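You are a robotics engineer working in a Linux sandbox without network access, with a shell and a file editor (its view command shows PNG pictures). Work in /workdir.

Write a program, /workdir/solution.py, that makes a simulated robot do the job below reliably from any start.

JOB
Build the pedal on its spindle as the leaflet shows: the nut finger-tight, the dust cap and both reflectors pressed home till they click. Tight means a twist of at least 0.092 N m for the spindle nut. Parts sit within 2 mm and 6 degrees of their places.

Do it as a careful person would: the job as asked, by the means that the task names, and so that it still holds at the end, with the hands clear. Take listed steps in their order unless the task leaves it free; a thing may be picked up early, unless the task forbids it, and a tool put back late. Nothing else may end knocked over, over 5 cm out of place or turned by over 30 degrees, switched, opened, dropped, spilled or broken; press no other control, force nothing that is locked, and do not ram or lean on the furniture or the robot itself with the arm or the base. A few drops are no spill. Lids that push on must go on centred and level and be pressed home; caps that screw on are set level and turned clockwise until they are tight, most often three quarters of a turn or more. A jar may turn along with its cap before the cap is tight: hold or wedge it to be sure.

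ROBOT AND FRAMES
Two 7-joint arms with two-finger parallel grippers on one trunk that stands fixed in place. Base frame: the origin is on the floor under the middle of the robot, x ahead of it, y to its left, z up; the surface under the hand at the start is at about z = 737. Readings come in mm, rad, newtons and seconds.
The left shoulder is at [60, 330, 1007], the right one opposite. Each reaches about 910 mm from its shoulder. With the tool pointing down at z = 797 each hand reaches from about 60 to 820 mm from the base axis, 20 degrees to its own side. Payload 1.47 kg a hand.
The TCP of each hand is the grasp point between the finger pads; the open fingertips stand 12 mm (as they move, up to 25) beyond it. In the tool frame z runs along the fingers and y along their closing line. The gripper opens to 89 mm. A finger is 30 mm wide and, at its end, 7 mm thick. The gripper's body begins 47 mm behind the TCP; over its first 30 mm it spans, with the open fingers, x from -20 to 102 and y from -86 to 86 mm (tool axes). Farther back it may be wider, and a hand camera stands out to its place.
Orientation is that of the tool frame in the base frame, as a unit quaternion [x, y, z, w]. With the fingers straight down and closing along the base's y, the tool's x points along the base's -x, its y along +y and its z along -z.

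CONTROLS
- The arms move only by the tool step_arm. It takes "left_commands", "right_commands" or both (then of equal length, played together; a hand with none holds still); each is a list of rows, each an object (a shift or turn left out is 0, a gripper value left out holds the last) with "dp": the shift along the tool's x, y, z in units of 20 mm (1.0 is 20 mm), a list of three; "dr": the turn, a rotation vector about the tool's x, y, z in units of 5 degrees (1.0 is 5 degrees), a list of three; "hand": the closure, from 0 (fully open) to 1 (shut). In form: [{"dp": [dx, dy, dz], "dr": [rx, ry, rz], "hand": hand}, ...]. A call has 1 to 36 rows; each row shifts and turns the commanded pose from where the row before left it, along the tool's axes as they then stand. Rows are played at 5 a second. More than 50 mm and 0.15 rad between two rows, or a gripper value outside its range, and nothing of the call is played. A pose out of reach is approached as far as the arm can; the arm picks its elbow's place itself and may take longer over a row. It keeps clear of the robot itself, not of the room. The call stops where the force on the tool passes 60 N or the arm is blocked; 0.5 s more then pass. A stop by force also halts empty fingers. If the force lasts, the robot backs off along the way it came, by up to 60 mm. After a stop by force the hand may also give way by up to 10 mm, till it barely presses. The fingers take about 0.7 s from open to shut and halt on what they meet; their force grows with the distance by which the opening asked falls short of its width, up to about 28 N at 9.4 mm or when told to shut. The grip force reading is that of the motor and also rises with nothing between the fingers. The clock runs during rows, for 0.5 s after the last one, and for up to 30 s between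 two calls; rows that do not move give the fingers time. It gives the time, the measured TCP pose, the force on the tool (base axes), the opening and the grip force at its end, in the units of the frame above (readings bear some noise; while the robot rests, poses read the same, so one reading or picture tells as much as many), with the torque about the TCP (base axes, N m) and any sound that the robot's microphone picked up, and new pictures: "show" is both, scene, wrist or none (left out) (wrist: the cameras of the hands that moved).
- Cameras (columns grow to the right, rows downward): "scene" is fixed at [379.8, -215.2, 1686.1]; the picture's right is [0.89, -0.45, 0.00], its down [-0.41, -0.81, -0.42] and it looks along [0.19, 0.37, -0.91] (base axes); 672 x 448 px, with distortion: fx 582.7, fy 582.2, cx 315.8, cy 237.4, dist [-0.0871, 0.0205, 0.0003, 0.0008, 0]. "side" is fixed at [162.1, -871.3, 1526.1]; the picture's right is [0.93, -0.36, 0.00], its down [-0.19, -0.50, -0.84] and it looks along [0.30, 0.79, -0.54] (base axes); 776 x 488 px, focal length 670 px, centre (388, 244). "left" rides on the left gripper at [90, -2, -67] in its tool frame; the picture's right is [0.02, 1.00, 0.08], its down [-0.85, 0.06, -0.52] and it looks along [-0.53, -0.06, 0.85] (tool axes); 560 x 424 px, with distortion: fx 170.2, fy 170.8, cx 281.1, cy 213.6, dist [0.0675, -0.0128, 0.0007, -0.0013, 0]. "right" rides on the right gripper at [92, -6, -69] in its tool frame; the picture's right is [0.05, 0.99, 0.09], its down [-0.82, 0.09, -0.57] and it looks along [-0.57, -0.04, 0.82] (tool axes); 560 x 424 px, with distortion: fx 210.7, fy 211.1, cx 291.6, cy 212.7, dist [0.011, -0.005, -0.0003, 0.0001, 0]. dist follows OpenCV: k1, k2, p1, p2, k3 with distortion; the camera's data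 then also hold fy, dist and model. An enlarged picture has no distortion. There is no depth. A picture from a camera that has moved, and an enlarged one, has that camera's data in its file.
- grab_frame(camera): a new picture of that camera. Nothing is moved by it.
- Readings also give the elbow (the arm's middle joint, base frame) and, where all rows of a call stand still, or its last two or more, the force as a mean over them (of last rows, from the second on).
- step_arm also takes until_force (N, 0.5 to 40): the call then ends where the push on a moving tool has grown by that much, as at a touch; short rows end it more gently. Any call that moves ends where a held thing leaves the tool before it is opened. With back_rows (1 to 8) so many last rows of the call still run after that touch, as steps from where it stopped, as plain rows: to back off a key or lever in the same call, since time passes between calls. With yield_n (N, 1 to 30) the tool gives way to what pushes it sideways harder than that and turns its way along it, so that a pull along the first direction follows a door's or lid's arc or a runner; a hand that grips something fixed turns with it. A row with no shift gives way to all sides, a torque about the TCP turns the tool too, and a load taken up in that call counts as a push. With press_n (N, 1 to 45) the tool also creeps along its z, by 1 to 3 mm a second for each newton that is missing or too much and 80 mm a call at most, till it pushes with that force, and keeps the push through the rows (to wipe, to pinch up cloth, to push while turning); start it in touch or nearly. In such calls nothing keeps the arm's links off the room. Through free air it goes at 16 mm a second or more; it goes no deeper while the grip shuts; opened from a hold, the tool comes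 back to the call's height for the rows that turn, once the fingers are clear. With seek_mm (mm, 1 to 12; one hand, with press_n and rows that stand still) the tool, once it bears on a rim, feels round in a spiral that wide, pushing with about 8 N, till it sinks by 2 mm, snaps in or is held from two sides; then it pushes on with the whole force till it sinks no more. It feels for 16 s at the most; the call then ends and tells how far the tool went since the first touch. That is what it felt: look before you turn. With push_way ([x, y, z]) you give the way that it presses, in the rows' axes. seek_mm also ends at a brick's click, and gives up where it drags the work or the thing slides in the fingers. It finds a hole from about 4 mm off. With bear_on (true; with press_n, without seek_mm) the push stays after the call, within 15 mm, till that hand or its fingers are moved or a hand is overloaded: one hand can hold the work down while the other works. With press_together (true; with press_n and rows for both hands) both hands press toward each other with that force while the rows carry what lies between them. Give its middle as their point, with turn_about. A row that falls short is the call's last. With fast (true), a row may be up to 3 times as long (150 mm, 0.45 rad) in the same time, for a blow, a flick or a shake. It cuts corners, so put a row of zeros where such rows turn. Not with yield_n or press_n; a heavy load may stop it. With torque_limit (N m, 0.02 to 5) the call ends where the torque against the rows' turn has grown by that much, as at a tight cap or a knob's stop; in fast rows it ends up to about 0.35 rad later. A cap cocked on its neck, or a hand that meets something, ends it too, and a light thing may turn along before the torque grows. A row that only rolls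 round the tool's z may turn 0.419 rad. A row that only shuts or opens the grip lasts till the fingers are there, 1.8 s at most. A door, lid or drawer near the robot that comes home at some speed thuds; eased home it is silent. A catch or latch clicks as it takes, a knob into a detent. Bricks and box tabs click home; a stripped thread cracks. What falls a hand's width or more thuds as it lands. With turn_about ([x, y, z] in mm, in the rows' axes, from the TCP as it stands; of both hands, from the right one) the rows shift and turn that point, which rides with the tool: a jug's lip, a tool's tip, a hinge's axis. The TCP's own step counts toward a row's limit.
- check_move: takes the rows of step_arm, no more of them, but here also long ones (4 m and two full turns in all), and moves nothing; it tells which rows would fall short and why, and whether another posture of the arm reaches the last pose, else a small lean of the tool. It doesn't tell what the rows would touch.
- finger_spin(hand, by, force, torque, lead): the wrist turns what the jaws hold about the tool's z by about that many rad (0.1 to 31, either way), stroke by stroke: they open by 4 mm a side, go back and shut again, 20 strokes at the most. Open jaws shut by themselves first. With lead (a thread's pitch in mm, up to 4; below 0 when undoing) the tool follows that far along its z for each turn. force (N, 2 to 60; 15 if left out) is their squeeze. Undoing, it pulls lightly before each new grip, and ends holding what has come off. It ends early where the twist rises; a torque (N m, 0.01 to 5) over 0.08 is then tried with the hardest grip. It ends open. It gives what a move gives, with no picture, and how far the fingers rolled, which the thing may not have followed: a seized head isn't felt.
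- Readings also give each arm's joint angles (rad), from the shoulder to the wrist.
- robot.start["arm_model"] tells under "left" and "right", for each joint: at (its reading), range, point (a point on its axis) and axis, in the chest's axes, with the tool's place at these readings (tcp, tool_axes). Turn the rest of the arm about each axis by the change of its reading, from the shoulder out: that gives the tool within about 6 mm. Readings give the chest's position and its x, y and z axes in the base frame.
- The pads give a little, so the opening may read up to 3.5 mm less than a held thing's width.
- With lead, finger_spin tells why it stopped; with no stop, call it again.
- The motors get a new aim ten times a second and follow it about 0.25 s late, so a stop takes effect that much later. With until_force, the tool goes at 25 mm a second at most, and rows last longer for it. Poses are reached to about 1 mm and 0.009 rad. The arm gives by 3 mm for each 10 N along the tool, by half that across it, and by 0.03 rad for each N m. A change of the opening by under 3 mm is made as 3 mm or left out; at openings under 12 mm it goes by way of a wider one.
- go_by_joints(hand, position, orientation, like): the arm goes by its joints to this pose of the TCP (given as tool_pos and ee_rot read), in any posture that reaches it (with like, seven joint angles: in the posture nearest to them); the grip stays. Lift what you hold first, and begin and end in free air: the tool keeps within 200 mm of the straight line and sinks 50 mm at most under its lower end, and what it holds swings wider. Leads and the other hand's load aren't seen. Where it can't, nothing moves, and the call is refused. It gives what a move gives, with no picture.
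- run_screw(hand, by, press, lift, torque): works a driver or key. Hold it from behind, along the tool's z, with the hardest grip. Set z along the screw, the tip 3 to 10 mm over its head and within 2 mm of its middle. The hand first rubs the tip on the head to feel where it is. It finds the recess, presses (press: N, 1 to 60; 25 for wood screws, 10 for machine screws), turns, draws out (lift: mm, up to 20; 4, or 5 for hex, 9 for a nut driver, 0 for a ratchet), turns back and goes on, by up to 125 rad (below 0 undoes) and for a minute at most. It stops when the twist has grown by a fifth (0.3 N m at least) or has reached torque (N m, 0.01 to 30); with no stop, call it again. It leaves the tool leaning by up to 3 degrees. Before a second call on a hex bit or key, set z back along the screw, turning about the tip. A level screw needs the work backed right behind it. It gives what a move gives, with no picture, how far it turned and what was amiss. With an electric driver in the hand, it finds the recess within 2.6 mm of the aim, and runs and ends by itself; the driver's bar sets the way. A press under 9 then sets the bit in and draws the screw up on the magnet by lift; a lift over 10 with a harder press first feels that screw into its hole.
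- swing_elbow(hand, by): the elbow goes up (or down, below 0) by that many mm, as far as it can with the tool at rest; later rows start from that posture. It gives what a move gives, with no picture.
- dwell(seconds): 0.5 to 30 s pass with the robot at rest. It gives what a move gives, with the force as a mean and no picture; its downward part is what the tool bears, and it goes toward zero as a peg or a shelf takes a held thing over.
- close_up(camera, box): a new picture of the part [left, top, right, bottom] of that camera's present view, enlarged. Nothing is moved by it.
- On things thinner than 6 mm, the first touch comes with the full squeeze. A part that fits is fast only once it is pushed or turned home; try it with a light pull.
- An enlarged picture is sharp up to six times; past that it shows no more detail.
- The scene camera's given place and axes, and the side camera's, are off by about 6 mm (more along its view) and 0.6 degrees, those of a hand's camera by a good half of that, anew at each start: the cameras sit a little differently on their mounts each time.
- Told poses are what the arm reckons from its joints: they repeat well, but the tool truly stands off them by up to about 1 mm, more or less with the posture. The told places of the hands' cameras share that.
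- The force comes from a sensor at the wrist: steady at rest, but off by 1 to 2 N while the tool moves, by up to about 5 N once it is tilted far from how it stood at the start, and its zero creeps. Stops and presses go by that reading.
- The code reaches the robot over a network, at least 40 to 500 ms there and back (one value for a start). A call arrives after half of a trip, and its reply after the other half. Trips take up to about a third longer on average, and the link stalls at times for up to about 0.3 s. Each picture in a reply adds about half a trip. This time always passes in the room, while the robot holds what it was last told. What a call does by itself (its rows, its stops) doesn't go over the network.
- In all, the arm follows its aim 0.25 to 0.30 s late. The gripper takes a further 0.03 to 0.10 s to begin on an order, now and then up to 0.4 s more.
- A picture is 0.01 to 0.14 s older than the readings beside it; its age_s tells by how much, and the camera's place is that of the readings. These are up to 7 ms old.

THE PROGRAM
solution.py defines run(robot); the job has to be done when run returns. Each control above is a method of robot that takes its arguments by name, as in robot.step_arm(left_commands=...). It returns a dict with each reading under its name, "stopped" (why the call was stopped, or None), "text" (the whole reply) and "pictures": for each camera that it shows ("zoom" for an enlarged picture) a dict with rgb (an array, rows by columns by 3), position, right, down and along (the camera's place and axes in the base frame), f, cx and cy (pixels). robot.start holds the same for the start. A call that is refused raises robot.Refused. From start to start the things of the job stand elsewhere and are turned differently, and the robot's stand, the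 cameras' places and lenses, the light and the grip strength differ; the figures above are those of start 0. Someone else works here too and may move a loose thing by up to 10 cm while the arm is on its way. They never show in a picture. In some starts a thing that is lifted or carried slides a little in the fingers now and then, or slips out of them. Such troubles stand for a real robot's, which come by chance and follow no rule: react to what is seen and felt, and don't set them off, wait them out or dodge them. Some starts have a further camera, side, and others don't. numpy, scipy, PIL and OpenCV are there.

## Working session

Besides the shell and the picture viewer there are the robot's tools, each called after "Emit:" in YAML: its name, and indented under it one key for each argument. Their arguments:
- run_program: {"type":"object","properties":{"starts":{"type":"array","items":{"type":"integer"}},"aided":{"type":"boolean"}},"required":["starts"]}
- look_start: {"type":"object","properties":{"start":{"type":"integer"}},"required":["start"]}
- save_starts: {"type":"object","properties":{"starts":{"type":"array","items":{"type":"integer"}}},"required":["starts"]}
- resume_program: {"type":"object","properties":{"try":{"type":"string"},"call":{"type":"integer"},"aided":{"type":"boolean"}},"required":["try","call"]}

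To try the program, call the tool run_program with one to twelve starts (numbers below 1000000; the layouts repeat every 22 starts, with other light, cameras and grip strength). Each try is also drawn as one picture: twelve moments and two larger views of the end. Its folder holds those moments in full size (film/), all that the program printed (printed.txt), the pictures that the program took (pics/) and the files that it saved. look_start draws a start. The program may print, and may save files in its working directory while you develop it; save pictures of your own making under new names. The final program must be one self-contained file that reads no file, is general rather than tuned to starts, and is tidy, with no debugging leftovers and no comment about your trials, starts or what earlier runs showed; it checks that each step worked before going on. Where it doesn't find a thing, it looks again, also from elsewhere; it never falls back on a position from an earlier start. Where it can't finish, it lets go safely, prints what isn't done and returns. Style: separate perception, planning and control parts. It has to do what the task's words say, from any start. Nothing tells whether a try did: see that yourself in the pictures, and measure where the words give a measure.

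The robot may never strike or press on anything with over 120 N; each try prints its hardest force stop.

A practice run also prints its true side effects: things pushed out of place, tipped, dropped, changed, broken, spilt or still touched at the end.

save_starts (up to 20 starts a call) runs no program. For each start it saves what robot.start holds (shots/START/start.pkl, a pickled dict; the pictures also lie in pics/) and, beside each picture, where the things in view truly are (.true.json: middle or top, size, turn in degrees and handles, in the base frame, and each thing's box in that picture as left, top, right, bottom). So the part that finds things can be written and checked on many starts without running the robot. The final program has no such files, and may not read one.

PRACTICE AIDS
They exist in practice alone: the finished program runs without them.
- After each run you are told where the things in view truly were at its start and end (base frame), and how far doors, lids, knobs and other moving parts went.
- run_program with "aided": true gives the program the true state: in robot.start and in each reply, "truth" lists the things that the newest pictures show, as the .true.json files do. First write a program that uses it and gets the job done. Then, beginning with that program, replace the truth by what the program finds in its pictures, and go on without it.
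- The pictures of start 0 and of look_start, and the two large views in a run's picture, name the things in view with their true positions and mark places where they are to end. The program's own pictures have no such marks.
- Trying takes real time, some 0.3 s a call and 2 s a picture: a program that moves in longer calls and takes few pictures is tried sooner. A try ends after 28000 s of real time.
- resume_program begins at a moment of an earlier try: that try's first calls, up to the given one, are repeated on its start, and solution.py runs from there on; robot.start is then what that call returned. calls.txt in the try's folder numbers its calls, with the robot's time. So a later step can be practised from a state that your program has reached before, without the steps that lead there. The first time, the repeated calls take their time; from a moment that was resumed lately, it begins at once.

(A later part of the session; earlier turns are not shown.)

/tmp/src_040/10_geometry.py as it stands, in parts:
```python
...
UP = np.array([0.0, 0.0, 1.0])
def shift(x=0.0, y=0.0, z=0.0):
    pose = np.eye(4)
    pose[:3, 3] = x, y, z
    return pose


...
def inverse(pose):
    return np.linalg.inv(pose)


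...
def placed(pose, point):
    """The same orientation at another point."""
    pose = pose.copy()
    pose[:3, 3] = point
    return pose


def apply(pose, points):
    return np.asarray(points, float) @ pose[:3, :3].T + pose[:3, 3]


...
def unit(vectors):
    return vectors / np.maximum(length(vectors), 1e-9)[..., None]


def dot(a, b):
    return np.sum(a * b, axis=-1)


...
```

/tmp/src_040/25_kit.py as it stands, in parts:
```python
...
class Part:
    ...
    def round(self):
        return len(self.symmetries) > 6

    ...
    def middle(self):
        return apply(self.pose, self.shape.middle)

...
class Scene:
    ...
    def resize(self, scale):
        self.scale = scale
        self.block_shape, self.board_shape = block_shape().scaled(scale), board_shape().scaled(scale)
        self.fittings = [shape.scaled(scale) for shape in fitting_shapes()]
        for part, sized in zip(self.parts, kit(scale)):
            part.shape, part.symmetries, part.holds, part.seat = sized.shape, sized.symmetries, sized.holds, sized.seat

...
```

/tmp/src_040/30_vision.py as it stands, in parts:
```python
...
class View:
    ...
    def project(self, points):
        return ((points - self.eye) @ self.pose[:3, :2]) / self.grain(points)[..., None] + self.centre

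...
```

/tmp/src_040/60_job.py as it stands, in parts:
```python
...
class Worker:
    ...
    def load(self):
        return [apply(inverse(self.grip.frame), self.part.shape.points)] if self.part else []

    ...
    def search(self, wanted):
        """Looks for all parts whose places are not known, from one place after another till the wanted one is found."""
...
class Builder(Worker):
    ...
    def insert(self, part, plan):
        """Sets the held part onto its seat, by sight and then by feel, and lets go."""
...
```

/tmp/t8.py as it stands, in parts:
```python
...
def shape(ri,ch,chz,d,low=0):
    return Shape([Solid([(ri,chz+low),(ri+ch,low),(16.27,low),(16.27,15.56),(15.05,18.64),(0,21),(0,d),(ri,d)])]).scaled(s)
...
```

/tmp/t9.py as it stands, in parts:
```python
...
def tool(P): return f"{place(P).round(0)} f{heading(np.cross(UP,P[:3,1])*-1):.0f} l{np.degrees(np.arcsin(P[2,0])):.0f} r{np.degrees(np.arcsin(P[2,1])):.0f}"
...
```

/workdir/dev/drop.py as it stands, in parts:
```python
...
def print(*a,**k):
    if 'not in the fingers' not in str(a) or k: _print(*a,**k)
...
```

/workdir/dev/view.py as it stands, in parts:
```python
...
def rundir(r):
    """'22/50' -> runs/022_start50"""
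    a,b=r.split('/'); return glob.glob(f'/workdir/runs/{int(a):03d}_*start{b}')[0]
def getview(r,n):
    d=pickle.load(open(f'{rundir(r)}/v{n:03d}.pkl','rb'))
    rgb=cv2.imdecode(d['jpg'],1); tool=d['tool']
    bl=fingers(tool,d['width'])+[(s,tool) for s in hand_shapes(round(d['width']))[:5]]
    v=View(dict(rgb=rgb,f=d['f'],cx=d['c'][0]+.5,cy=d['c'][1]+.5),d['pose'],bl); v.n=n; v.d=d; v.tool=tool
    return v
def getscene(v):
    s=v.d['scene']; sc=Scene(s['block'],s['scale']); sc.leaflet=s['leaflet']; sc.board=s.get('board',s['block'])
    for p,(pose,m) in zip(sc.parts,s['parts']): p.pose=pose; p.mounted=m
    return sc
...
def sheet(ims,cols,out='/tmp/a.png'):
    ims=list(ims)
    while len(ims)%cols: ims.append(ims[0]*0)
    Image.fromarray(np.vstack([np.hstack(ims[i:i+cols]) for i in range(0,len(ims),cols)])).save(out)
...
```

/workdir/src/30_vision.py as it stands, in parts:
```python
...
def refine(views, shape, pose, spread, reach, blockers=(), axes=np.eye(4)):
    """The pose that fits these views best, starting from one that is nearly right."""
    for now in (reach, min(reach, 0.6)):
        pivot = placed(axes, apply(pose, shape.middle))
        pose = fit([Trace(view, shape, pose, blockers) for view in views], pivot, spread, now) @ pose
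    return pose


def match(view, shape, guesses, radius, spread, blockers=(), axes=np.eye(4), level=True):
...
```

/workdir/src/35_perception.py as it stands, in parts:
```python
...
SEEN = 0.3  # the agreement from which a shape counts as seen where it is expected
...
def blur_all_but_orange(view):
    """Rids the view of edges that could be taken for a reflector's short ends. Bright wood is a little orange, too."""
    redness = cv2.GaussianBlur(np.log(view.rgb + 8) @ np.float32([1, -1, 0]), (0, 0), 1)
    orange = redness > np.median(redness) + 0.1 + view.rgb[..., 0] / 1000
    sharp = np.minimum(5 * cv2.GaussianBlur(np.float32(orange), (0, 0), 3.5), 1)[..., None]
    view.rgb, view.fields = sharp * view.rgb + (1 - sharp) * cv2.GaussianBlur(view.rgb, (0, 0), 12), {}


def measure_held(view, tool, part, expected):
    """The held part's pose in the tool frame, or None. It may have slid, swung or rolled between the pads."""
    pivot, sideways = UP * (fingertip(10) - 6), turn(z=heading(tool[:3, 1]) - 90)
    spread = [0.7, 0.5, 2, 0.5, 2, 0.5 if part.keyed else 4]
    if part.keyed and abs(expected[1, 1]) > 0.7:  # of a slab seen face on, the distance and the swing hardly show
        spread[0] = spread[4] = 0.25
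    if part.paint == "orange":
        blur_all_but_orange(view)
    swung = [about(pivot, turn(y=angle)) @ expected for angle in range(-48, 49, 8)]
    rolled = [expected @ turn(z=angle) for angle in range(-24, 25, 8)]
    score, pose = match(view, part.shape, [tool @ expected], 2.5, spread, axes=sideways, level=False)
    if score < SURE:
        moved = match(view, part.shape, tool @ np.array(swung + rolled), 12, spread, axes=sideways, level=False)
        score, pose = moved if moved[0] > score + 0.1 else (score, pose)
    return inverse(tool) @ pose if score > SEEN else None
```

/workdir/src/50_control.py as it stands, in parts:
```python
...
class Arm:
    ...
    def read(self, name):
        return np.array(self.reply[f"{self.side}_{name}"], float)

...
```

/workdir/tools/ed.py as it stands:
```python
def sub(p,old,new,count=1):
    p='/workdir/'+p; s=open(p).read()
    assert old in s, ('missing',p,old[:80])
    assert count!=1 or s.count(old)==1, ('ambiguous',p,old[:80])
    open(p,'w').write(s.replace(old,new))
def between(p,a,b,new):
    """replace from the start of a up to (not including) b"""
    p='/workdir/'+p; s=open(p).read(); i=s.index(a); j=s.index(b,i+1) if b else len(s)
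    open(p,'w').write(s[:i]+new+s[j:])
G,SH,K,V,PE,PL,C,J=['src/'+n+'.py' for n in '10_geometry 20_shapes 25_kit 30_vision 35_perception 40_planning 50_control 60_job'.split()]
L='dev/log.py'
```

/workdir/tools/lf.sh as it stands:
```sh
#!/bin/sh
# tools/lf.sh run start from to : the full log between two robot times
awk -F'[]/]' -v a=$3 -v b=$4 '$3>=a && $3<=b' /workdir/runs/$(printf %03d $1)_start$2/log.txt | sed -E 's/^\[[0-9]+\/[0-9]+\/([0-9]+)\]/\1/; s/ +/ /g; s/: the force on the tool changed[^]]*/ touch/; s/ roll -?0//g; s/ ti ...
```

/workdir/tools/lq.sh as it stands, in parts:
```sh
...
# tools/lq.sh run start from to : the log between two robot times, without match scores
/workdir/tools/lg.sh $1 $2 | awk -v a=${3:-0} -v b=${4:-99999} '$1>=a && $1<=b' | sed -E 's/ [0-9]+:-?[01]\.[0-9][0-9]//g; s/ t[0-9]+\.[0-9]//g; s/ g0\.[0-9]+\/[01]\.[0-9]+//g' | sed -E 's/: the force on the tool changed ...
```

```bash
cd /workdir && W=190 tools/lf.sh 41 176 985 1262 | cut -c1-190
```

```text
986 fixture True [601.03 21.92 750.12] yaw 5.5 body [0. 0. 0.] yaw -91.3 v83:0.79 v84:0.89 =0.79 t0.1 v83:0.74 v84:0.77 =0.75 t0.2 g0.995/0.993
986 held d(tool) [-0.25 0.27 -0.02] rot [ 0.01 -0.85 0.08] v85:0.78
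992 held d(tool) [ 0.52 0.52 -0.65] rot [-0.53 -0.16 -0.09] v86:0.79
997 press [9. 5. 1.8] 1.5 1.3:3(-1,-1) 1.5:5 1.5:7(-2,-1) 1.2:1 w 4.8
1001 press [6. 4. 1.8] -0.2 -0.2:2 -0.2:5(-1,-1) -0.3:0 w 4.8
1005 press [6. 4. 1.8] 0.2 0.1:2 0.1:3(-1,-1) 0.2:5(-1,0) -0.1:0 w 4.8
1009 press [6. 4. 1.8] -0.3 -0.4:2 -0.3:5(-1,0) -0.3:0 w 4.8
1012 held d(tool) [ 0.16 0.6 -0.93] rot [-0.55 -0.79 -0.51] v87:0.80
1016 press [9. 5. 1.8] 0.7 0.5:2 0.6:5(-1,-1) 0.7:6(-1,0) 0.3:1 w 4.8
1020 press [6. 4. 1.8] -0.1 -0.1:2 -0.1:5(-1,-1) -0.3:0 w 4.8
1023 press [6. 4. 1.8] -0.2 0.0:2(-1,-1) -0.2:5(-1,-1) -0.1:0 w 4.8
1028 press [6. 4. 1.8] 0.2 0.1:2 0.1:3(-1,-1) 0.2:6(0,-1) 0.1:0 w 4.8
1031 held d(tool) [ 0.26 0.24 -0.54] rot [-0.44 -0.29 -0. ] v88:0.84
1036 press [9. 5. 1.8] 0.0 -0.1:2 -0.1:4(-1,-1) 0.0:6(0,-1) -0.2:0 w 4.8
1040 press [6. 4. 1.8] 0.0 -0.1:2 -0.1:4(-1,0) 0.0:5 -0.2:0 w 5.2
1043 press [6. 4. 1.8] -0.3 -0.3:2 -0.3:5(-1,-1) -0.3:0 w 5.2
1048 press [6. 4. 1.8] 0.1 0.0:2(0,-1) 0.1:3(0,-1) 0.1:6(-1,-1) 0.0:0 w 5.2
1051 held d(tool) [ 0.32 0.49 -1.02] rot [-0.28 -0.71 -0.25] v89:0.77
1055 press [9. 5. 1.8] -1.0 -1.2:2(-1,-1) -1.1:5(-1,-1) -1.0:7(-1,-2) -1.3:-1 w 5.2
1059 press [6. 4. 1.8] -0.4 -0.4:2 -0.4:4(-1,-1) -0.5:-1 w 5.2
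1062 press [6. 4. 1.8] 0.2 0.2:2(1,0) 0.2:5(0,-1) 0.1:1 w 5.2
1067 press [6. 4. 1.8] 0.0 -0.1:1(-1,0) 0.0:4(0,-1) 0.0:6(-2,-1) -0.2:-1(0,1) w 5.2
1070 held d(tool) [ 0.1 0. -0.54] rot [ 0.12 -0.43 -0.14] v90:0.77
1074 press [9. 5. 1.8] -1.7 -1.8:3(-1,-1) -1.8:4(-1,-1) -1.7:6(-2,-2) -1.7:-2(0,-1) w 5.2
1078 press [6. 4. 1.8] 0.1 0.0:2(-1,0) 0.1:4(-1,-1) 0.1:0 w 5.2
1081 press [6. 4. 1.8] 0.0 -0.2:2 0.0:5(-1,-1) 0.0:1 w 5.2
1086 press [6. 4. 1.8] 0.0 0.0:1 0.1:4(-1,-1) 0.0:6(-1,-1) -0.1:0(0,1) w 5.2
1086 SETBACK it did not go on
1086 transfer first reflector right cost 2.9 w 5 end [583. -21. 885.] face -176 lean 13 roll -2 h 13.9 foot [ 6.01 2.12 65.52]
1092 fixture True [601.09 22.35 749.75] yaw 5.5 body [-0. 0. 0.] yaw -80.8 v91:0.68 v92:0.71 =0.81 t0.0 v91:0.35 v92:0.08 =0.30 t0.0 v91:0.54 v92:0.75 =0.74 t0.1 g0.998/0.993
1092 held d(tool) [-0.24 -0.03 -0.26] rot [-0.02 -0.42 0.36] v93:0.86
1101 held d(tool) [ 0.71 -0.03 -1.05] rot [ 0.21 -0.39 -0.33] v94:0.74
1105 press [9. 5. 1.8] -3.4 -3.4:3(-1,0) -3.3:4(-1,-1) -3.4:6(-1,0) -3.6:-3(0,1) w 5.2
1109 press [6. 4. 1.8] -0.2 -0.1:2(0,-1) -0.2:4(-1,0) -0.3:0(0,1) w 5.2
1113 press [6. 4. 1.8] 0.1 0.0:2 0.0:3(-1,0) 0.1:5(0,-1) 0.0:0 w 5.2
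1117 press [6. 4. 1.8] -0.2 -0.3:2 -0.2:4(0,-1) -0.3:0 w 5.2
1122 held d(tool) [-0.15 0.23 -0.32] rot [-0.19 -0.4 -0.12] v95:0.73
1127 press [9. 5. 1.8] -3.4 -3.6:2(-1,-1) -3.5:5(-1,-2) -3.4:5(-1,-1) -3.7:-2(0,-1)>1.7 w 5.2
1131 press [6. 4. 1.8] -0.3 -0.4:3(-1,-1) -0.3:3(-1,-1) -0.3:6(-1,-1) -0.4:0 w 5.2
1136 press [6. 4. 1.8] -0.1 0.0:1 0.0:3(-1,0) -0.1:6(-1,-1) -0.2:-2(0,1) w 5.2
1140 press [6. 4. 1.8] 0.3 -0.2:2 0.2:4(-1,-1) 0.3:6(0,-1) 0.2:1 w 5.2
1143 held d(tool) [-0.01 0.22 -0.54] rot [-0.15 -0.52 -0.19] v96:0.71
1148 press [9. 5. 1.8] -4.3 -4.4:3(-2,-1) -4.3:5(-1,-1) -4.3:6(-2,-1) -4.3:-3(0,-1) w 4.8
1152 press [6. 4. 1.8] 0.1 -0.2:2 -0.2:3 0.1:6(-1,-1) -0.1:0 w 4.8
1156 press [6. 4. 1.8] 0.0 -0.1:2 -0.1:4(-1,0) 0.0:5 -0.1:0 w 4.8
1161 press [6. 4. 1.8] -0.1 -0.2:2(-1,-1) -0.3:4(-1,-1) -0.1:6(0,-1) -0.1:0 w 4.8
1166 held d(tool) [-0.26 -1.07 0.55] rot [0.87 0.31 0.61] v97:0.79
1171 press [9. 5. 1.8] -3.4 -3.4:2 -3.5:4(0,-1)>2.1 -3.4:6(0,-1)>2.2 -3.4:-2(1,0)>3.0 w 4.8
1175 press [6. 4. 1.8] 0.2 -0.1:2(0,-1) 0.0:4(-1,0) 0.2:6 0.0:0 w 4.8
1180 press [6. 4. 1.8] -0.3 -0.5:2(0,-1) -0.4:3(0,-1) -0.3:5 -0.5:0 w 4.8
1184 press [6. 4. 1.8] 0.0 -0.2:2(-1,0) -0.1:3(-1,-1) 0.0:5(-1,0) -0.2:0 w 4.8
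1187 held d(tool) [-0.08 -0.28 -0.09] rot [ 0.22 -0.09 0.38] v98:0.79
1193 press [9. 5. 1.8] -3.2 -3.6:2(-1,0) -3.4:4(0,-1) -3.4:5(0,-1) -3.2:7(0,-1) -3.5:-4(1,-1) w 4.8
1196 press [6. 4. 1.8] -0.2 -0.4:2 -0.2:4(-1,-1) -0.4:0 w 4.8
1200 press [6. 4. 1.8] -0.1 -0.1:2(0,-1) -0.2:3(-1,0) -0.1:5(0,-1) -0.3:0(-1,0) w 4.8
1205 press [6. 4. 1.8] 0.2 -0.1:2 0.1:3(0,-1) 0.2:5(0,-1) 0.0:0 w 4.8
1206 SETBACK it did not go on
1206 transfer first reflector right cost 7.8 w 5 end [420. -22. 798.] face -90 lean 15 roll -1 h None foot [ 5.96 1.16 63.83]
1211 reply right ['heard: thud', 'stopped in row 4 (right hand): the held thing left the tool; the commanded pose is now the measured one'] [451. -23. 937.] face -104 lean 13 roll -1 w 0.0 F
1211 SETBACK the first reflector is not in the fingers
1217 track [601.28 21.74 749.75] yaw 5.5 [601.54 22.34 749.75] yaw 5.7 v99:0.96 v99:0.36
1217 recognise first reflector [477.6 -24.19 752.83] -> 0.9 [469.86 -33.81 744.3 ] yaw 153.8 tilt 90.0 v104:0.74 v104:0.90 
1217 transfer first reflector right cost 16.9 w 5 pick [468. -36. 764.] face -116 lean 60 roll 2 end [ 434. -174. 793.] face 135 lean -30 h None foot [-15.63 -0. 12.42]
1232 loose first reflector True [479.68 -10.95 743.77] [468.5 -34.38 743.77] yaw 154.5 tilt 90.0 table 737.3 v105:0.87 v106:0.90 =0.84 t90.0 
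1232 transfer first reflector right cost 16.8 w 5 pick [468. -37. 764.] face -115 lean 60 roll -2 end [ 434. -174. 792.] face 135 lean -30 h None foot [-15.63 -0. 12.42]
1241 UNWIND right [ 4. -7. 20. 108. -2. 69. 25.]
1255 work_free True -11.1:0 w 5.2
1255 transfer first reflector right cost 9.5 w 5 end [ 434. -174. 792.] face 135 lean -30 h None foot [-15.63 -0. 12.42]
1258 reply right ['heard: thud', 'stopped in row 5 (right hand): the held thing left the tool; the commanded pose is now the measured one'] [467. -37. 881.] face -116 lean 60 roll -1 w 0.0 F
1258 SETBACK the first reflector is not in the fingers
```

```bash
cd /workdir && W=190 tools/lf.sh 41 176 940 985; python3 dev/view.py 3 540 41/176:85,-86,86,-87,94,-94
```

```text
944 fixture True [600.28 21.53 753.17] yaw 5.6 body [0. 0. 0.] yaw -91.3 v79:0.81 v80:0.80 =0.81 t0.1 v79:0.75 v80:0.77 =0.73 t0.1 g0.996/0.993
944 mounted dust cap True [-0.1 -0.06 0.58] yaw 3.2 tilt 0.3 high 68 v79:0.80 v80:0.88 =0.78 t0.3 
944 transfer first reflector right cost 3.2 w 5 pick [ 724. -104. 820.] face 179 lean 10 end [587. -21. 892.] face -176 lean 10 h 13.9 foot [ 4.9 0. 69.23]
967 loose first reflector True [ 741.23 -102.58 775.63] [ 741.23 -102.58 749.67] yaw 88.0 table 737.8 v81:0.82 v82:0.81 =0.79 t0.3 v81:0.82 v82:0.81 =0.79 t0.3 
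967 transfer first reflector right cost 3.2 w 5 pick [ 724. -102. 817.] face 178 lean 10 end [587. -20. 889.] face -176 lean 10 h 13.9 foot [ 4.9 0. 69.23]
979 work_free True -9.1:0 w 4.8
979 transfer first reflector right cost 0.4 w 5 end [587. -20. 889.] face -176 lean 10 h 13.9 foot [ 4.9 0. 69.23]
```

View /tmp/a.png

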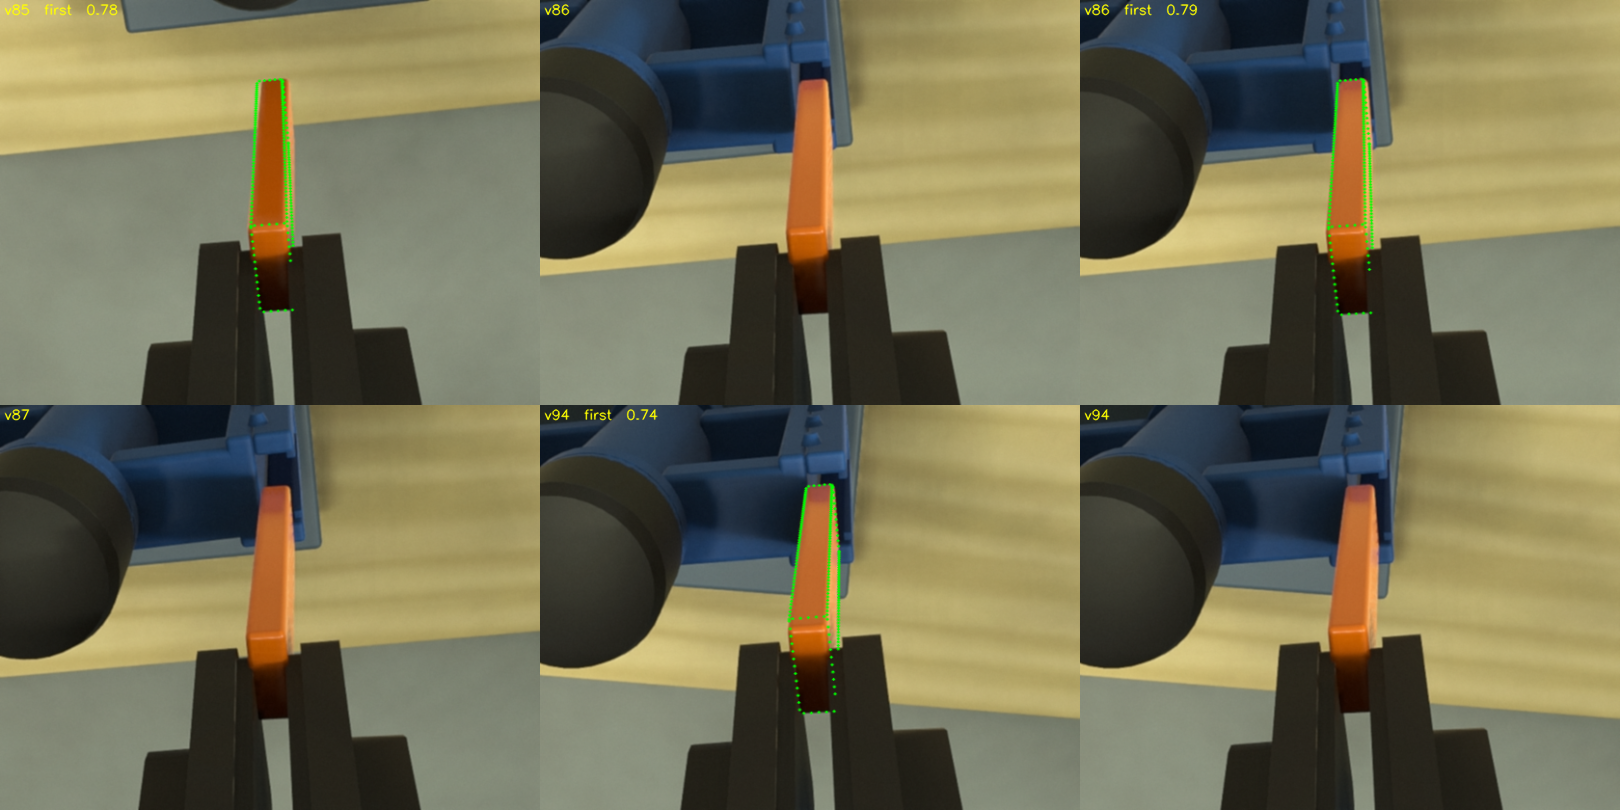

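```bash
cd /workdir && cat dev/heldcheck.py; cat > /tmp/z.py <<'EOF'
exec(open('/workdir/dev/view.py').read().split("if __name__")[0])
ims=[]
for r,n in (('41/176',81),('41/176',82),('41/176',105),('41/176',106)):
    v=getview(r,n); F=pickle.load(open(rundir(r)+'/fits.pkl','rb')); pose=F[n]['first reflector'][0]
    c=v.project(apply(pose,[0,0,26])).astype(int); h=110
    ims.append(cv2.resize(np.pad(v.rgb,((h,h),(h,h),(0,0)))[c[1]:c[1]+2*h,c[0]:c[0]+2*h].astype(np.uint8),(400,400),interpolation=cv2.INTER_CUBIC))
sheet(ims,4)
EOF
python3 /tmp/z.py
```

```text
exec(open('/workdir/dev/view.py').read().split("if __name__")[0])
import re
from multiprocessing import Pool
def job(r):
    out=[]; e=None; s=''
    for l in open(rundir(r)+'/log.txt'):
        if 'work_free' in l: e=None
        if '] held' in l:
            n=int(re.findall(r'v(\d+):',l)[-1]); v=getview(r,n); name,frame=v.d['held']
            if 'refl' not in name: continue
            sc=getscene(v); part=[p for p in sc.parts if p.name==name][0]
            if e is None: e=e0=inverse(frame); s+=f'\n{r} v{n} '
            h=measure_held(v,v.tool,part,e)
            if h is None: s+='| None'; continue
            e=h; d=place(h)-place(e0)
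            s+=f'| {agreement(v,part.shape,v.tool@h):.2f} {d[0]:4.1f} {d[1]:4.1f} {d[2]:4.1f} r{rotation_vector(h@inverse(e0))[1]:4.1f} '
    return s.strip()[:200+200*('97' in r or '110' in r)*3]
if __name__=='__main__':
    with Pool(2) as p:
        for o in p.imap(job,sys.argv[1:]): print(o,flush=True)
```

View /tmp/a.png

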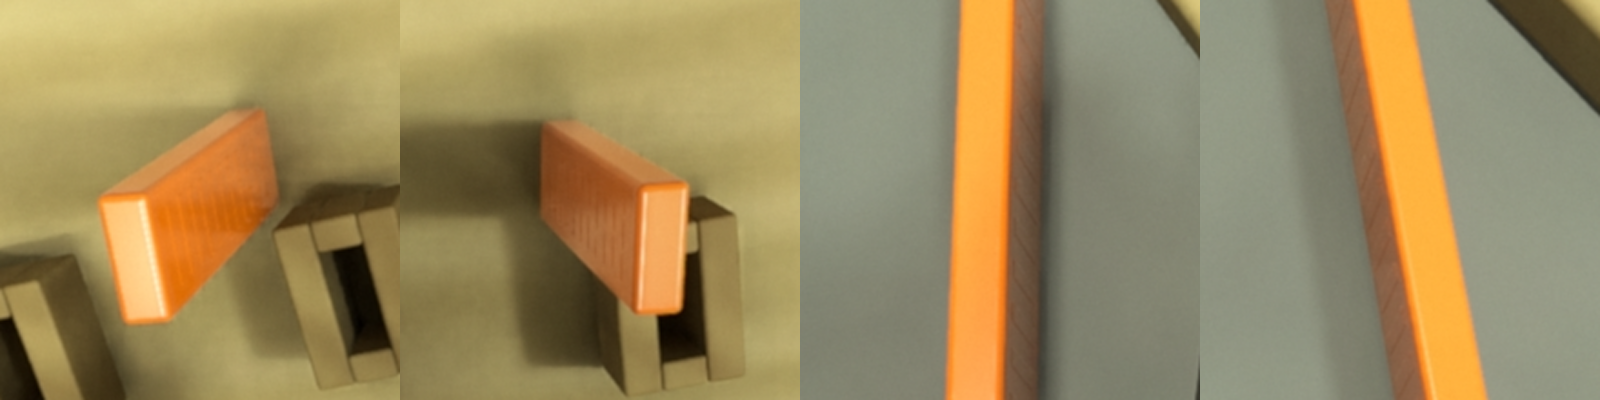

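```bash
cd /workdir && cat > dev/heldstat.py <<'EOF'
exec(open('/workdir/dev/view.py').read().split("if __name__")[0])
import re
from multiprocessing import Pool
def holds(r):
    H=[]; cur=None
    for l in open(rundir(r)+'/log.txt'):
        if 'work_free' in l: cur=None
        if '] held' in l:
            n=int(re.findall(r'v(\d+):',l)[-1]); v=getview(r,n); name,frame=v.d['held']
            if 'refl' not in name: continue
            if cur is None: cur=dict(r=r,name=name,ns=[],ev=[]); H.append(cur)
            cur['ns'].append(n); cur['ev'].append([])
        m=re.search(r'\] press \[(.*?)\] (\S+)',l)
        if 'touch ' in l and 'cost' in l: cur=None
        if m and cur: cur['ev'][-1].append(float(m.group(2)))
    return H
def job(r):
    out=[]; F=pickle.load(open(rundir(r)+'/fits.pkl','rb'))
    for h in holds(r):
        if len(h['ns'])<2: continue
        v=getview(r,h['ns'][0]); e=e0=inverse(v.d['held'][1]); sc=getscene(v); part=[p for p in sc.parts if p.name==h['name']][0]
        s=f"{r} v{h['ns'][0]} w{v.d['width']:.0f} "
        for k,(n,ev) in enumerate(list(zip(h['ns'],h['ev']))[:int(os.environ.get('K',4))]):
            v=getview(r,n); old=inverse(v.tool)@F[n][h['name']][0]
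            new=measure_held(v,v.tool,part,e); e=e if new is None else new
            if k==0: continue
            W=v.tool@e0; foot=np.array([0,0,0 if W[2,2]>0 else part.shape.high[2]]); fx=unit(np.cross(UP,v.tool[:3,1]))*-1; fy=np.cross(UP,fx)
            def d(x): q=apply(v.tool@x,foot)-apply(W,foot); return f'{q@fx:4.1f} {q@fy:4.1f} {q[2]:4.1f}'
            if k==1: s+=f"lean{np.degrees(np.arcsin(v.tool[2,0])):3.0f} "
            s+=f"| old {d(old)} new {d(e)} {'IN' if sum(ev)>12 else 'x '}{ev[0] if ev else ''} "
        out.append(s)
    return '\n'.join(out)
if __name__=='__main__':
    with Pool(2) as p:
        for o in p.imap(job,sys.argv[1:]):
            if o: print(o,flush=True)
EOF
python3 dev/heldstat.py $(ls -d runs/04[01]_* | sed -E 's/runs\/0([0-9]+)_start/\1\//')
```

```text
40/114 v86 w5 lean  1 | old  1.2 -0.0  1.1 new  1.2 -0.0  1.1 IN8.7 
40/114 v96 w5 lean 11 | old  0.6 -0.3  1.3 new  0.8 -0.3  0.8 IN9.2 
40/126 v93 w5 lean 11 | old -0.4 -0.2  1.3 new -0.5 -0.2  1.5 IN9.8 
40/126 v103 w5 lean  8 | old  0.3 -0.2  0.1 new -0.2 -0.2  1.1 IN9.4 
40/128 v93 w5 lean 23 | old -1.0  0.2 -0.7 new -1.3  0.0  0.2 IN3.2 
40/128 v103 w5 lean 10 | old -0.3  0.5  0.0 new -0.2  0.4 -0.0 IN10.1 
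40/134 v86 w5 lean 11 | old -0.6 -0.3  0.3 new -0.6 -0.3  0.4 IN9.0 
40/134 v96 w5 lean 15 | old  0.3 -0.1  1.3 new  0.3 -0.1  1.3 IN9.9 
40/135 v92 w5 lean 11 | old -0.6  0.3  0.5 new -0.6  0.3  0.5 IN9.4 
40/135 v106 w5 lean  5 | old -0.2  0.2 -0.1 new -0.3  0.2  0.0 IN8.7 
40/137 v94 w5 lean 16 | old -0.5 -0.2  1.2 new -0.5 -0.2  1.2 IN9.5 
40/137 v104 w5 lean 16 | old -0.6 -0.5  0.8 new -0.6 -0.5  0.7 IN10.7 
40/138 v96 w5 lean 10 | old -0.4  0.3  1.2 new -0.0 -0.8  0.3 IN9.6 
40/138 v106 w5 lean  6 | old  0.1  0.4  0.2 new -0.1  0.4  0.4 IN9.3 
40/139 v92 w5 lean  6 | old -0.1  0.1  1.1 new  0.1  0.1  0.7 IN8.6 
40/139 v106 w5 lean 11 | old -0.1  0.5  1.2 new -0.1  0.4  1.1 IN8.7 
40/140 v95 w5 lean 11 | old -0.4 -0.4  2.1 new  0.0 -0.4  1.0 IN9.1 
40/140 v109 w5 lean  0 | old -0.2 -0.1  0.5 new -0.2 -0.1  0.6 IN9.0 
40/143 v120 w5 lean 11 | old -0.0 -0.2  1.7 new  0.4  0.5  0.7 IN9.0 
40/143 v134 w5 lean  0 | old -0.2 -0.2  0.7 new  0.1 -0.2  0.2 IN8.9 
40/145 v94 w5 lean  1 | old  0.2 -0.3 -0.1 new  0.2 -0.3 -0.2 IN9.0 
40/145 v104 w5 lean  5 | old  0.3 -0.2 -0.3 new  0.4 -0.2 -0.3 IN9.6 
40/97 v97 w5 lean  6 | old  0.4  0.1 -0.1 new  0.4  0.1 -0.0 IN9.3 
40/97 v107 w5 lean  8 | old -2.9 -0.0 -0.7 new  0.5  0.1  1.5 x 3.9 | old -2.4  0.0  0.5 new  0.5  0.1  1.5 x 2.9 | old -2.7 -0.4  0.9 new  0.7 -0.1  1.4 x 2.2 
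40/97 v137 w5 lean -3 | old -1.1  0.1  2.0 new  0.1  0.1  0.8 IN8.5 
41/146 v85 w4 lean 15 | old -0.7 -0.2  0.9 new -0.7 -0.2  0.9 IN9.7 
41/146 v99 w4 lean 10 | old  0.3  0.4  0.4 new  0.3  0.4  0.4 IN9.3 
41/147 v105 w5 lean  6 | old  0.9  0.7  0.1 new  0.9  0.7  0.1 x 5.1 | old  1.5  0.6 -0.8 new  1.5  0.6 -0.8 x 4.3 | old  2.1  0.6 -1.4 new  2.1  0.6 -1.4 x 4.8 
41/147 v127 w5 lean  6 | old -0.2 -0.2 -1.3 new -0.2 -0.2 -1.3 IN9.6 
41/149 v119 w5 lean 16 | old -0.5  0.2  1.2 new -0.5  0.2  1.2 IN9.1 
41/149 v129 w5 lean 11 | old -0.4 -0.3  0.6 new -0.4 -0.3  0.6 IN9.7 
41/154 v96 w5 lean 16 | old -0.5 -0.4  1.4 new -0.5 -0.4  1.4 IN8.8 
41/154 v106 w5 lean  6 | old  0.0 -0.2  0.9 new  0.0 -0.2  0.9 IN9.4 
41/155 v84 w5 lean 15 | old  0.3  0.2  0.6 new  0.3  0.2  0.6 IN10.0 
41/155 v98 w5 lean  6 | old -1.1 -0.9  1.6 new -1.1 -0.9  1.6 IN9.9 
41/158 v94 w5 lean  1 | old  0.1  0.2  0.9 new  0.1  0.2  0.9 IN9.0 
41/158 v108 w5 lean  5 | old  0.1 -0.1  0.8 new  0.1 -0.1  0.8 IN9.6 
41/163 v103 w5 lean 10 | old  0.2  0.2  0.3 new  0.2  0.2  0.3 IN8.5 
41/163 v113 w5 lean 11 | old -0.3  0.3  0.6 new -0.3  0.3  0.6 IN8.9 
41/164 v105 w5 lean 10 | old  0.4  0.5 -0.8 new  0.4  0.5 -0.8 IN10.2 
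41/164 v115 w5 lean 15 | old -0.3 -0.0  1.0 new -0.3 -0.0  1.0 IN8.5 
41/166 v93 w5 lean  0 | old -0.1  0.2  0.4 new -0.1  0.2  0.4 IN9.7 
41/166 v103 w5 lean 11 | old -0.2  0.0  1.3 new -0.2  0.0  1.3 IN9.1 
41/167 v112 w5 lean  1 | old  0.1  0.2  0.0 new  0.1  0.2  0.0 IN9.4 
41/167 v122 w5 lean  6 | old -0.9 -1.0  0.9 new -0.9 -1.0  0.9 IN9.9 
41/176 v85 w5 lean 11 | old -0.1  0.8  0.7 new -0.1  0.8  0.7 x 1.5 | old -0.1  1.4  1.6 new -0.1  1.4  1.6 x 0.7 | old -0.2  1.7  2.2 new -0.2  1.7  2.2 x 0.0 
41/176 v147 w13 lean-45 | old -0.3 -0.0  0.2 new -0.3 -0.0  0.2 IN10.9 
41/176 v161 w5 lean  6 | old -0.9 -0.2  0.5 new -0.9 -0.2  0.5 IN8.8 
```

```bash
cd /workdir && python3 - <<'EOF'
import sys; sys.path.insert(0,'/workdir/tools')
from ed import *
sub(V,'''    """The pose that fits these views best, starting from one that is nearly right."""
    for now in (reach, min(reach, 0.6)):
        pivot = placed(axes, apply(pose, shape.middle))
''','''    """The pose that fits these views best, starting from one that is nearly right.

    The spread applies along and about the axes, a pose relative to the shape's middle.
    """
    for now in (reach, min(reach, 0.6)):
        pivot = shift(*apply(pose, shape.middle)) @ axes
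''')
sub(PE,'''    if part.paint == "orange":
        blur_all_but_orange(view)
''','''    if part.paint == "orange":
        blur_all_but_orange(view)
        import os
        if abs(expected[1, 1]) <= 0.7:
            sideways = placed(sideways, apply(tool, pivot) - apply(tool @ expected, part.shape.middle))
            spread[0], spread[2] = float(os.environ['SX']), float(os.environ['SZ'])
''')
EOF
for v in "0.25 2" "0.25 0.4"; do set -- $v; SX=$1 SZ=$2 K=6 python3 dev/heldstat.py $(ls -d runs/04[01]_* | sed -E 's/runs\/0([0-9]+)_start/\1\//') > /tmp/h_$1_$2.txt; echo "== $v"; grep "x [0-9-]" /tmp/h_$1_$2.txt | sed -E 's/old [-0-9. ]+//g'; python3 - <<EOF
import re,numpy as np
A=np.array([[float(x) for x in ' '.join(re.search(r'old ([-0-9. ]+) new ([-0-9. ]+) [Ix]',l).groups()).split()] for l in open('/tmp/h_$1_$2.txt') if '40/97 v107' not in l])
print(A.mean(0).round(2),A.std(0).round(2),(A[:,3:]-A[:,:3]).std(0).round(2),np.abs(A[:,3:]-A[:,:3]).max(0))
EOF
done
```

```text
== 0.25 2
40/97 v107 w5 lean  8 | new  0.8  0.1  1.0 x 3.9 | new  0.8  0.1  1.0 x 2.9 | new  0.9 -0.0  1.1 x 2.2 | new  0.9 -0.2  1.1 x 0.8 | new  0.9  0.0  1.1 x 1.0 
41/147 v105 w5 lean  6 | new  0.9  0.8  0.2 x 5.1 | new  1.1  0.6  0.2 x 4.3 | new  1.1  0.6  0.2 x 4.8 | new  1.1  0.6  0.2 x 5.1 | new  1.2  0.3  0.3 x 5.2 
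41/176 v85 w5 lean 11 | new -0.4  0.9  1.4 x 1.5 | new -0.1  1.6  1.5 x 0.7 | new  0.0  1.7  1.5 x 0.0 | new  0.2  2.1  1.6 x -1.0 | new  0.4  2.2  1.6 x -1.7 
[-0.16 -0.    0.65  0.02  0.    0.27] [0.48 0.36 0.7  0.46 0.37 0.47] [0.31 0.16 0.6 ] [1.5 0.8 1.8]
== 0.25 0.4
40/97 v107 w5 lean  8 | new  0.9  0.1  0.7 x 3.9 | new  1.0  0.1  0.8 x 2.9 | new  1.0 -0.0  0.8 x 2.2 | new  1.0 -0.2  0.8 x 0.8 | new  1.0  0.0  0.9 x 1.0 
41/147 v105 w5 lean  6 | new  0.8  0.8  0.3 x 5.1 | new  1.0  0.6  0.3 x 4.3 | new  1.1  0.6  0.3 x 4.8 | new  1.1  0.5  0.3 x 5.1 | new  1.1  0.4  0.4 x 5.2 
41/176 v85 w5 lean 11 | new  0.4  0.9 -0.7 x 1.5 | new  0.4  1.4 -0.0 x 0.7 | new  0.5  1.6 -0.1 x 0.0 | new  0.8  2.1 -0.2 x -1.0 | new  1.0  2.2 -0.2 x -1.7 
[-0.16 -0.    0.65  0.11 -0.03  0.09] [0.48 0.36 0.7  0.44 0.37 0.34] [0.32 0.21 0.61] [1.5 1.1 1.8]
```

```bash
cd /workdir && cp src_041.bak/30_vision.py src_041.bak/35_perception.py src/ && python3 - <<'EOF'
import sys; sys.path.insert(0,'/workdir/tools')
from ed import *
sub(PE,'''        score, pose = moved if moved[0] > score + 0.1 else (score, pose)
    return inverse(tool) @ pose if score > SEEN else None
''','''        score, pose = moved if moved[0] > score + 0.1 else (score, pose)
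    sight = sight_to_foot(view.eye, part, pose)
    farther = dot(apply(pose @ inverse(expected), pivot) - apply(tool, pivot), sight)
    if part.keyed and abs(farther) < 1.8:  # less than so thin a part can show
        pose = shift(*-farther * sight) @ pose
    return inverse(tool) @ pose if score > SEEN else None
''')
sub(PE,'''def measure_held(view''','''def sight_to_foot(eye, part, pose):
    """The line of sight to the part's lowest point. Along it, one view leaves the part's place unsure."""
    points = apply(pose, part.shape.points)
    return unit(points[points[:, 2].argmin()] - eye)


def measure_held(view''')
EOF
K=6 python3 dev/heldstat.py $(ls -d runs/04[01]_* | sed -E 's/runs\/0([0-9]+)_start/\1\//') > /tmp/h_n.txt;  grep "x [0-9-]" /tmp/h_n.txt | sed -E 's/old [-0-9. ]+//g'; python3 - <<EOF
import re,numpy as np
A=np.array([[float(x) for x in ' '.join(re.search(r'old ([-0-9. ]+) new ([-0-9. ]+) [Ix]',l).groups()).split()] for l in open('/tmp/h_n.txt') if '40/97 v107' not in l])
print(A.mean(0).round(2),A.std(0).round(2),(A[:,3:]-A[:,:3]).std(0).round(2),np.abs(A[:,3:]-A[:,:3]).max(0))
EOF
W=190 tools/lf.sh 41 147 1175 1225;  W=190 tools/lf.sh 41 147 1285 1330
```

```text
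40/97 v107 w5 lean  8 | new  1.2  0.1  0.3 x 3.9 | new  1.2  0.1  0.3 x 2.9 | new  1.2 -0.0  0.4 x 2.2 | new  1.3 -0.1  0.4 x 0.8 | new  1.3  0.0  0.4 x 1.0 
41/147 v105 w5 lean  6 | new  0.8  0.7  0.4 x 5.1 | new  0.9  0.6  0.4 x 4.3 | new  1.0  0.6  0.4 x 4.8 | new  1.0  0.6  0.5 x 5.1 | new  1.1  0.3  0.4 x 5.2 
41/176 v85 w5 lean 11 | new  0.2  0.7 -0.2 x 1.5 | new  0.6  1.2 -0.5 x 0.7 | new  0.6  1.6 -0.4 x 0.0 | new  0.8  2.1 -0.4 x -1.0 | new  1.0  2.2 -0.4 x -1.7 
[-0.16 -0.    0.65  0.17 -0.03 -0.  ] [0.48 0.36 0.7  0.43 0.36 0.35] [0.35 0.16 0.66] [1.7 1.1 2. ]
1177 press [36.2 8. 4. ] -0.1 -0.1:4(-1,-1) -0.1:9(-2,-1) -0.2:0 w 4.8
1181 held d(tool) [-0.64 -0.14 0.87] rot [ 0.25 0.65 -0.29] v107:0.85
1188 press [9. 5. 1.8] 4.3 4.0:1 4.3:3 4.3:5 4.3:7 4.2:1(1,0) w 4.8
1192 press [6. 4. 1.8] -0.1 -0.1:2(-1,0) -0.1:5 -0.1:1 w 4.8
1196 press [6. 4. 1.8] 0.1 -0.1:2 0.1:5(-1,-1) 0.1:2 w 4.8
1200 press [6. 4. 1.8] 0.0 0.0:2 0.0:4 0.0:1 w 4.8
1204 press [37. 8. 4.] 0.0 0.0:4(-1,-1) 0.0:8(-2,-1) -0.1:-1 w 4.8
1207 held d(tool) [-0.65 0.08 0.62] rot [-0.03 0.18 -0.17] v108:0.87
1215 press [9. 5. 1.8] 4.8 4.5:1 4.8:3 4.8:6(-1,0) 4.5:1 w 4.8
1220 press [6. 4. 1.8] 0.0 -0.1:2 0.0:4(-1,-1) 0.0:6(-1,-1) 0.0:0 w 4.8
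1225 press [6. 4. 1.8] 0.2 0.1:2(0,1) 0.2:3 0.2:6 -0.1:0 w 4.8
1287 press [36.2 8. 4. ] -0.1 0.1:4(-1,-1) -0.1:9(-1,-1) -0.2:0 w 4.8
1288 SETBACK it did not go on
1288 transfer first reflector right cost 3.4 w 5 end [614. -19. 899.] face -180 lean 4 h 14.0 foot [-13.53 0.68 65.18]
1296 fixture True [607.09 -62.31 760.92] yaw 2.5 body [0. 0. 0.] yaw 73.3 v111:0.81 v112:0.68 =0.77 t0.2 v111:0.21 v112:0.13 =0.13 t0.1 v111:0.75 v112:0.73 =0.74 t0.2 g0.993/0.995
1296 held d(tool) [-0.13 -0.39 -0.23] rot [ 0.5 -0.45 0.07] v113:0.87
1304 held d(tool) [0.11 0.35 0.18] rot [-0.42 0.28 -0.12] v114:0.79
1312 press [9. 5. 1.8] 5.3 5.1:2 5.2:3 5.3:6(-2,-1) 5.3:3(-1,0) w 4.8
1318 press [6. 4. 1.8] 7.8 8.6:0 w 4.8
1326 press [28.3 8. 4. ] 28.5 16.8:0(0,1) 29.2:0 w 4.8
1330 touch first reflector right cost 0.2 w 0 end [617. -22. 899.] face -124 lean -0 h None foot [ 0. 0. 80.24]
```

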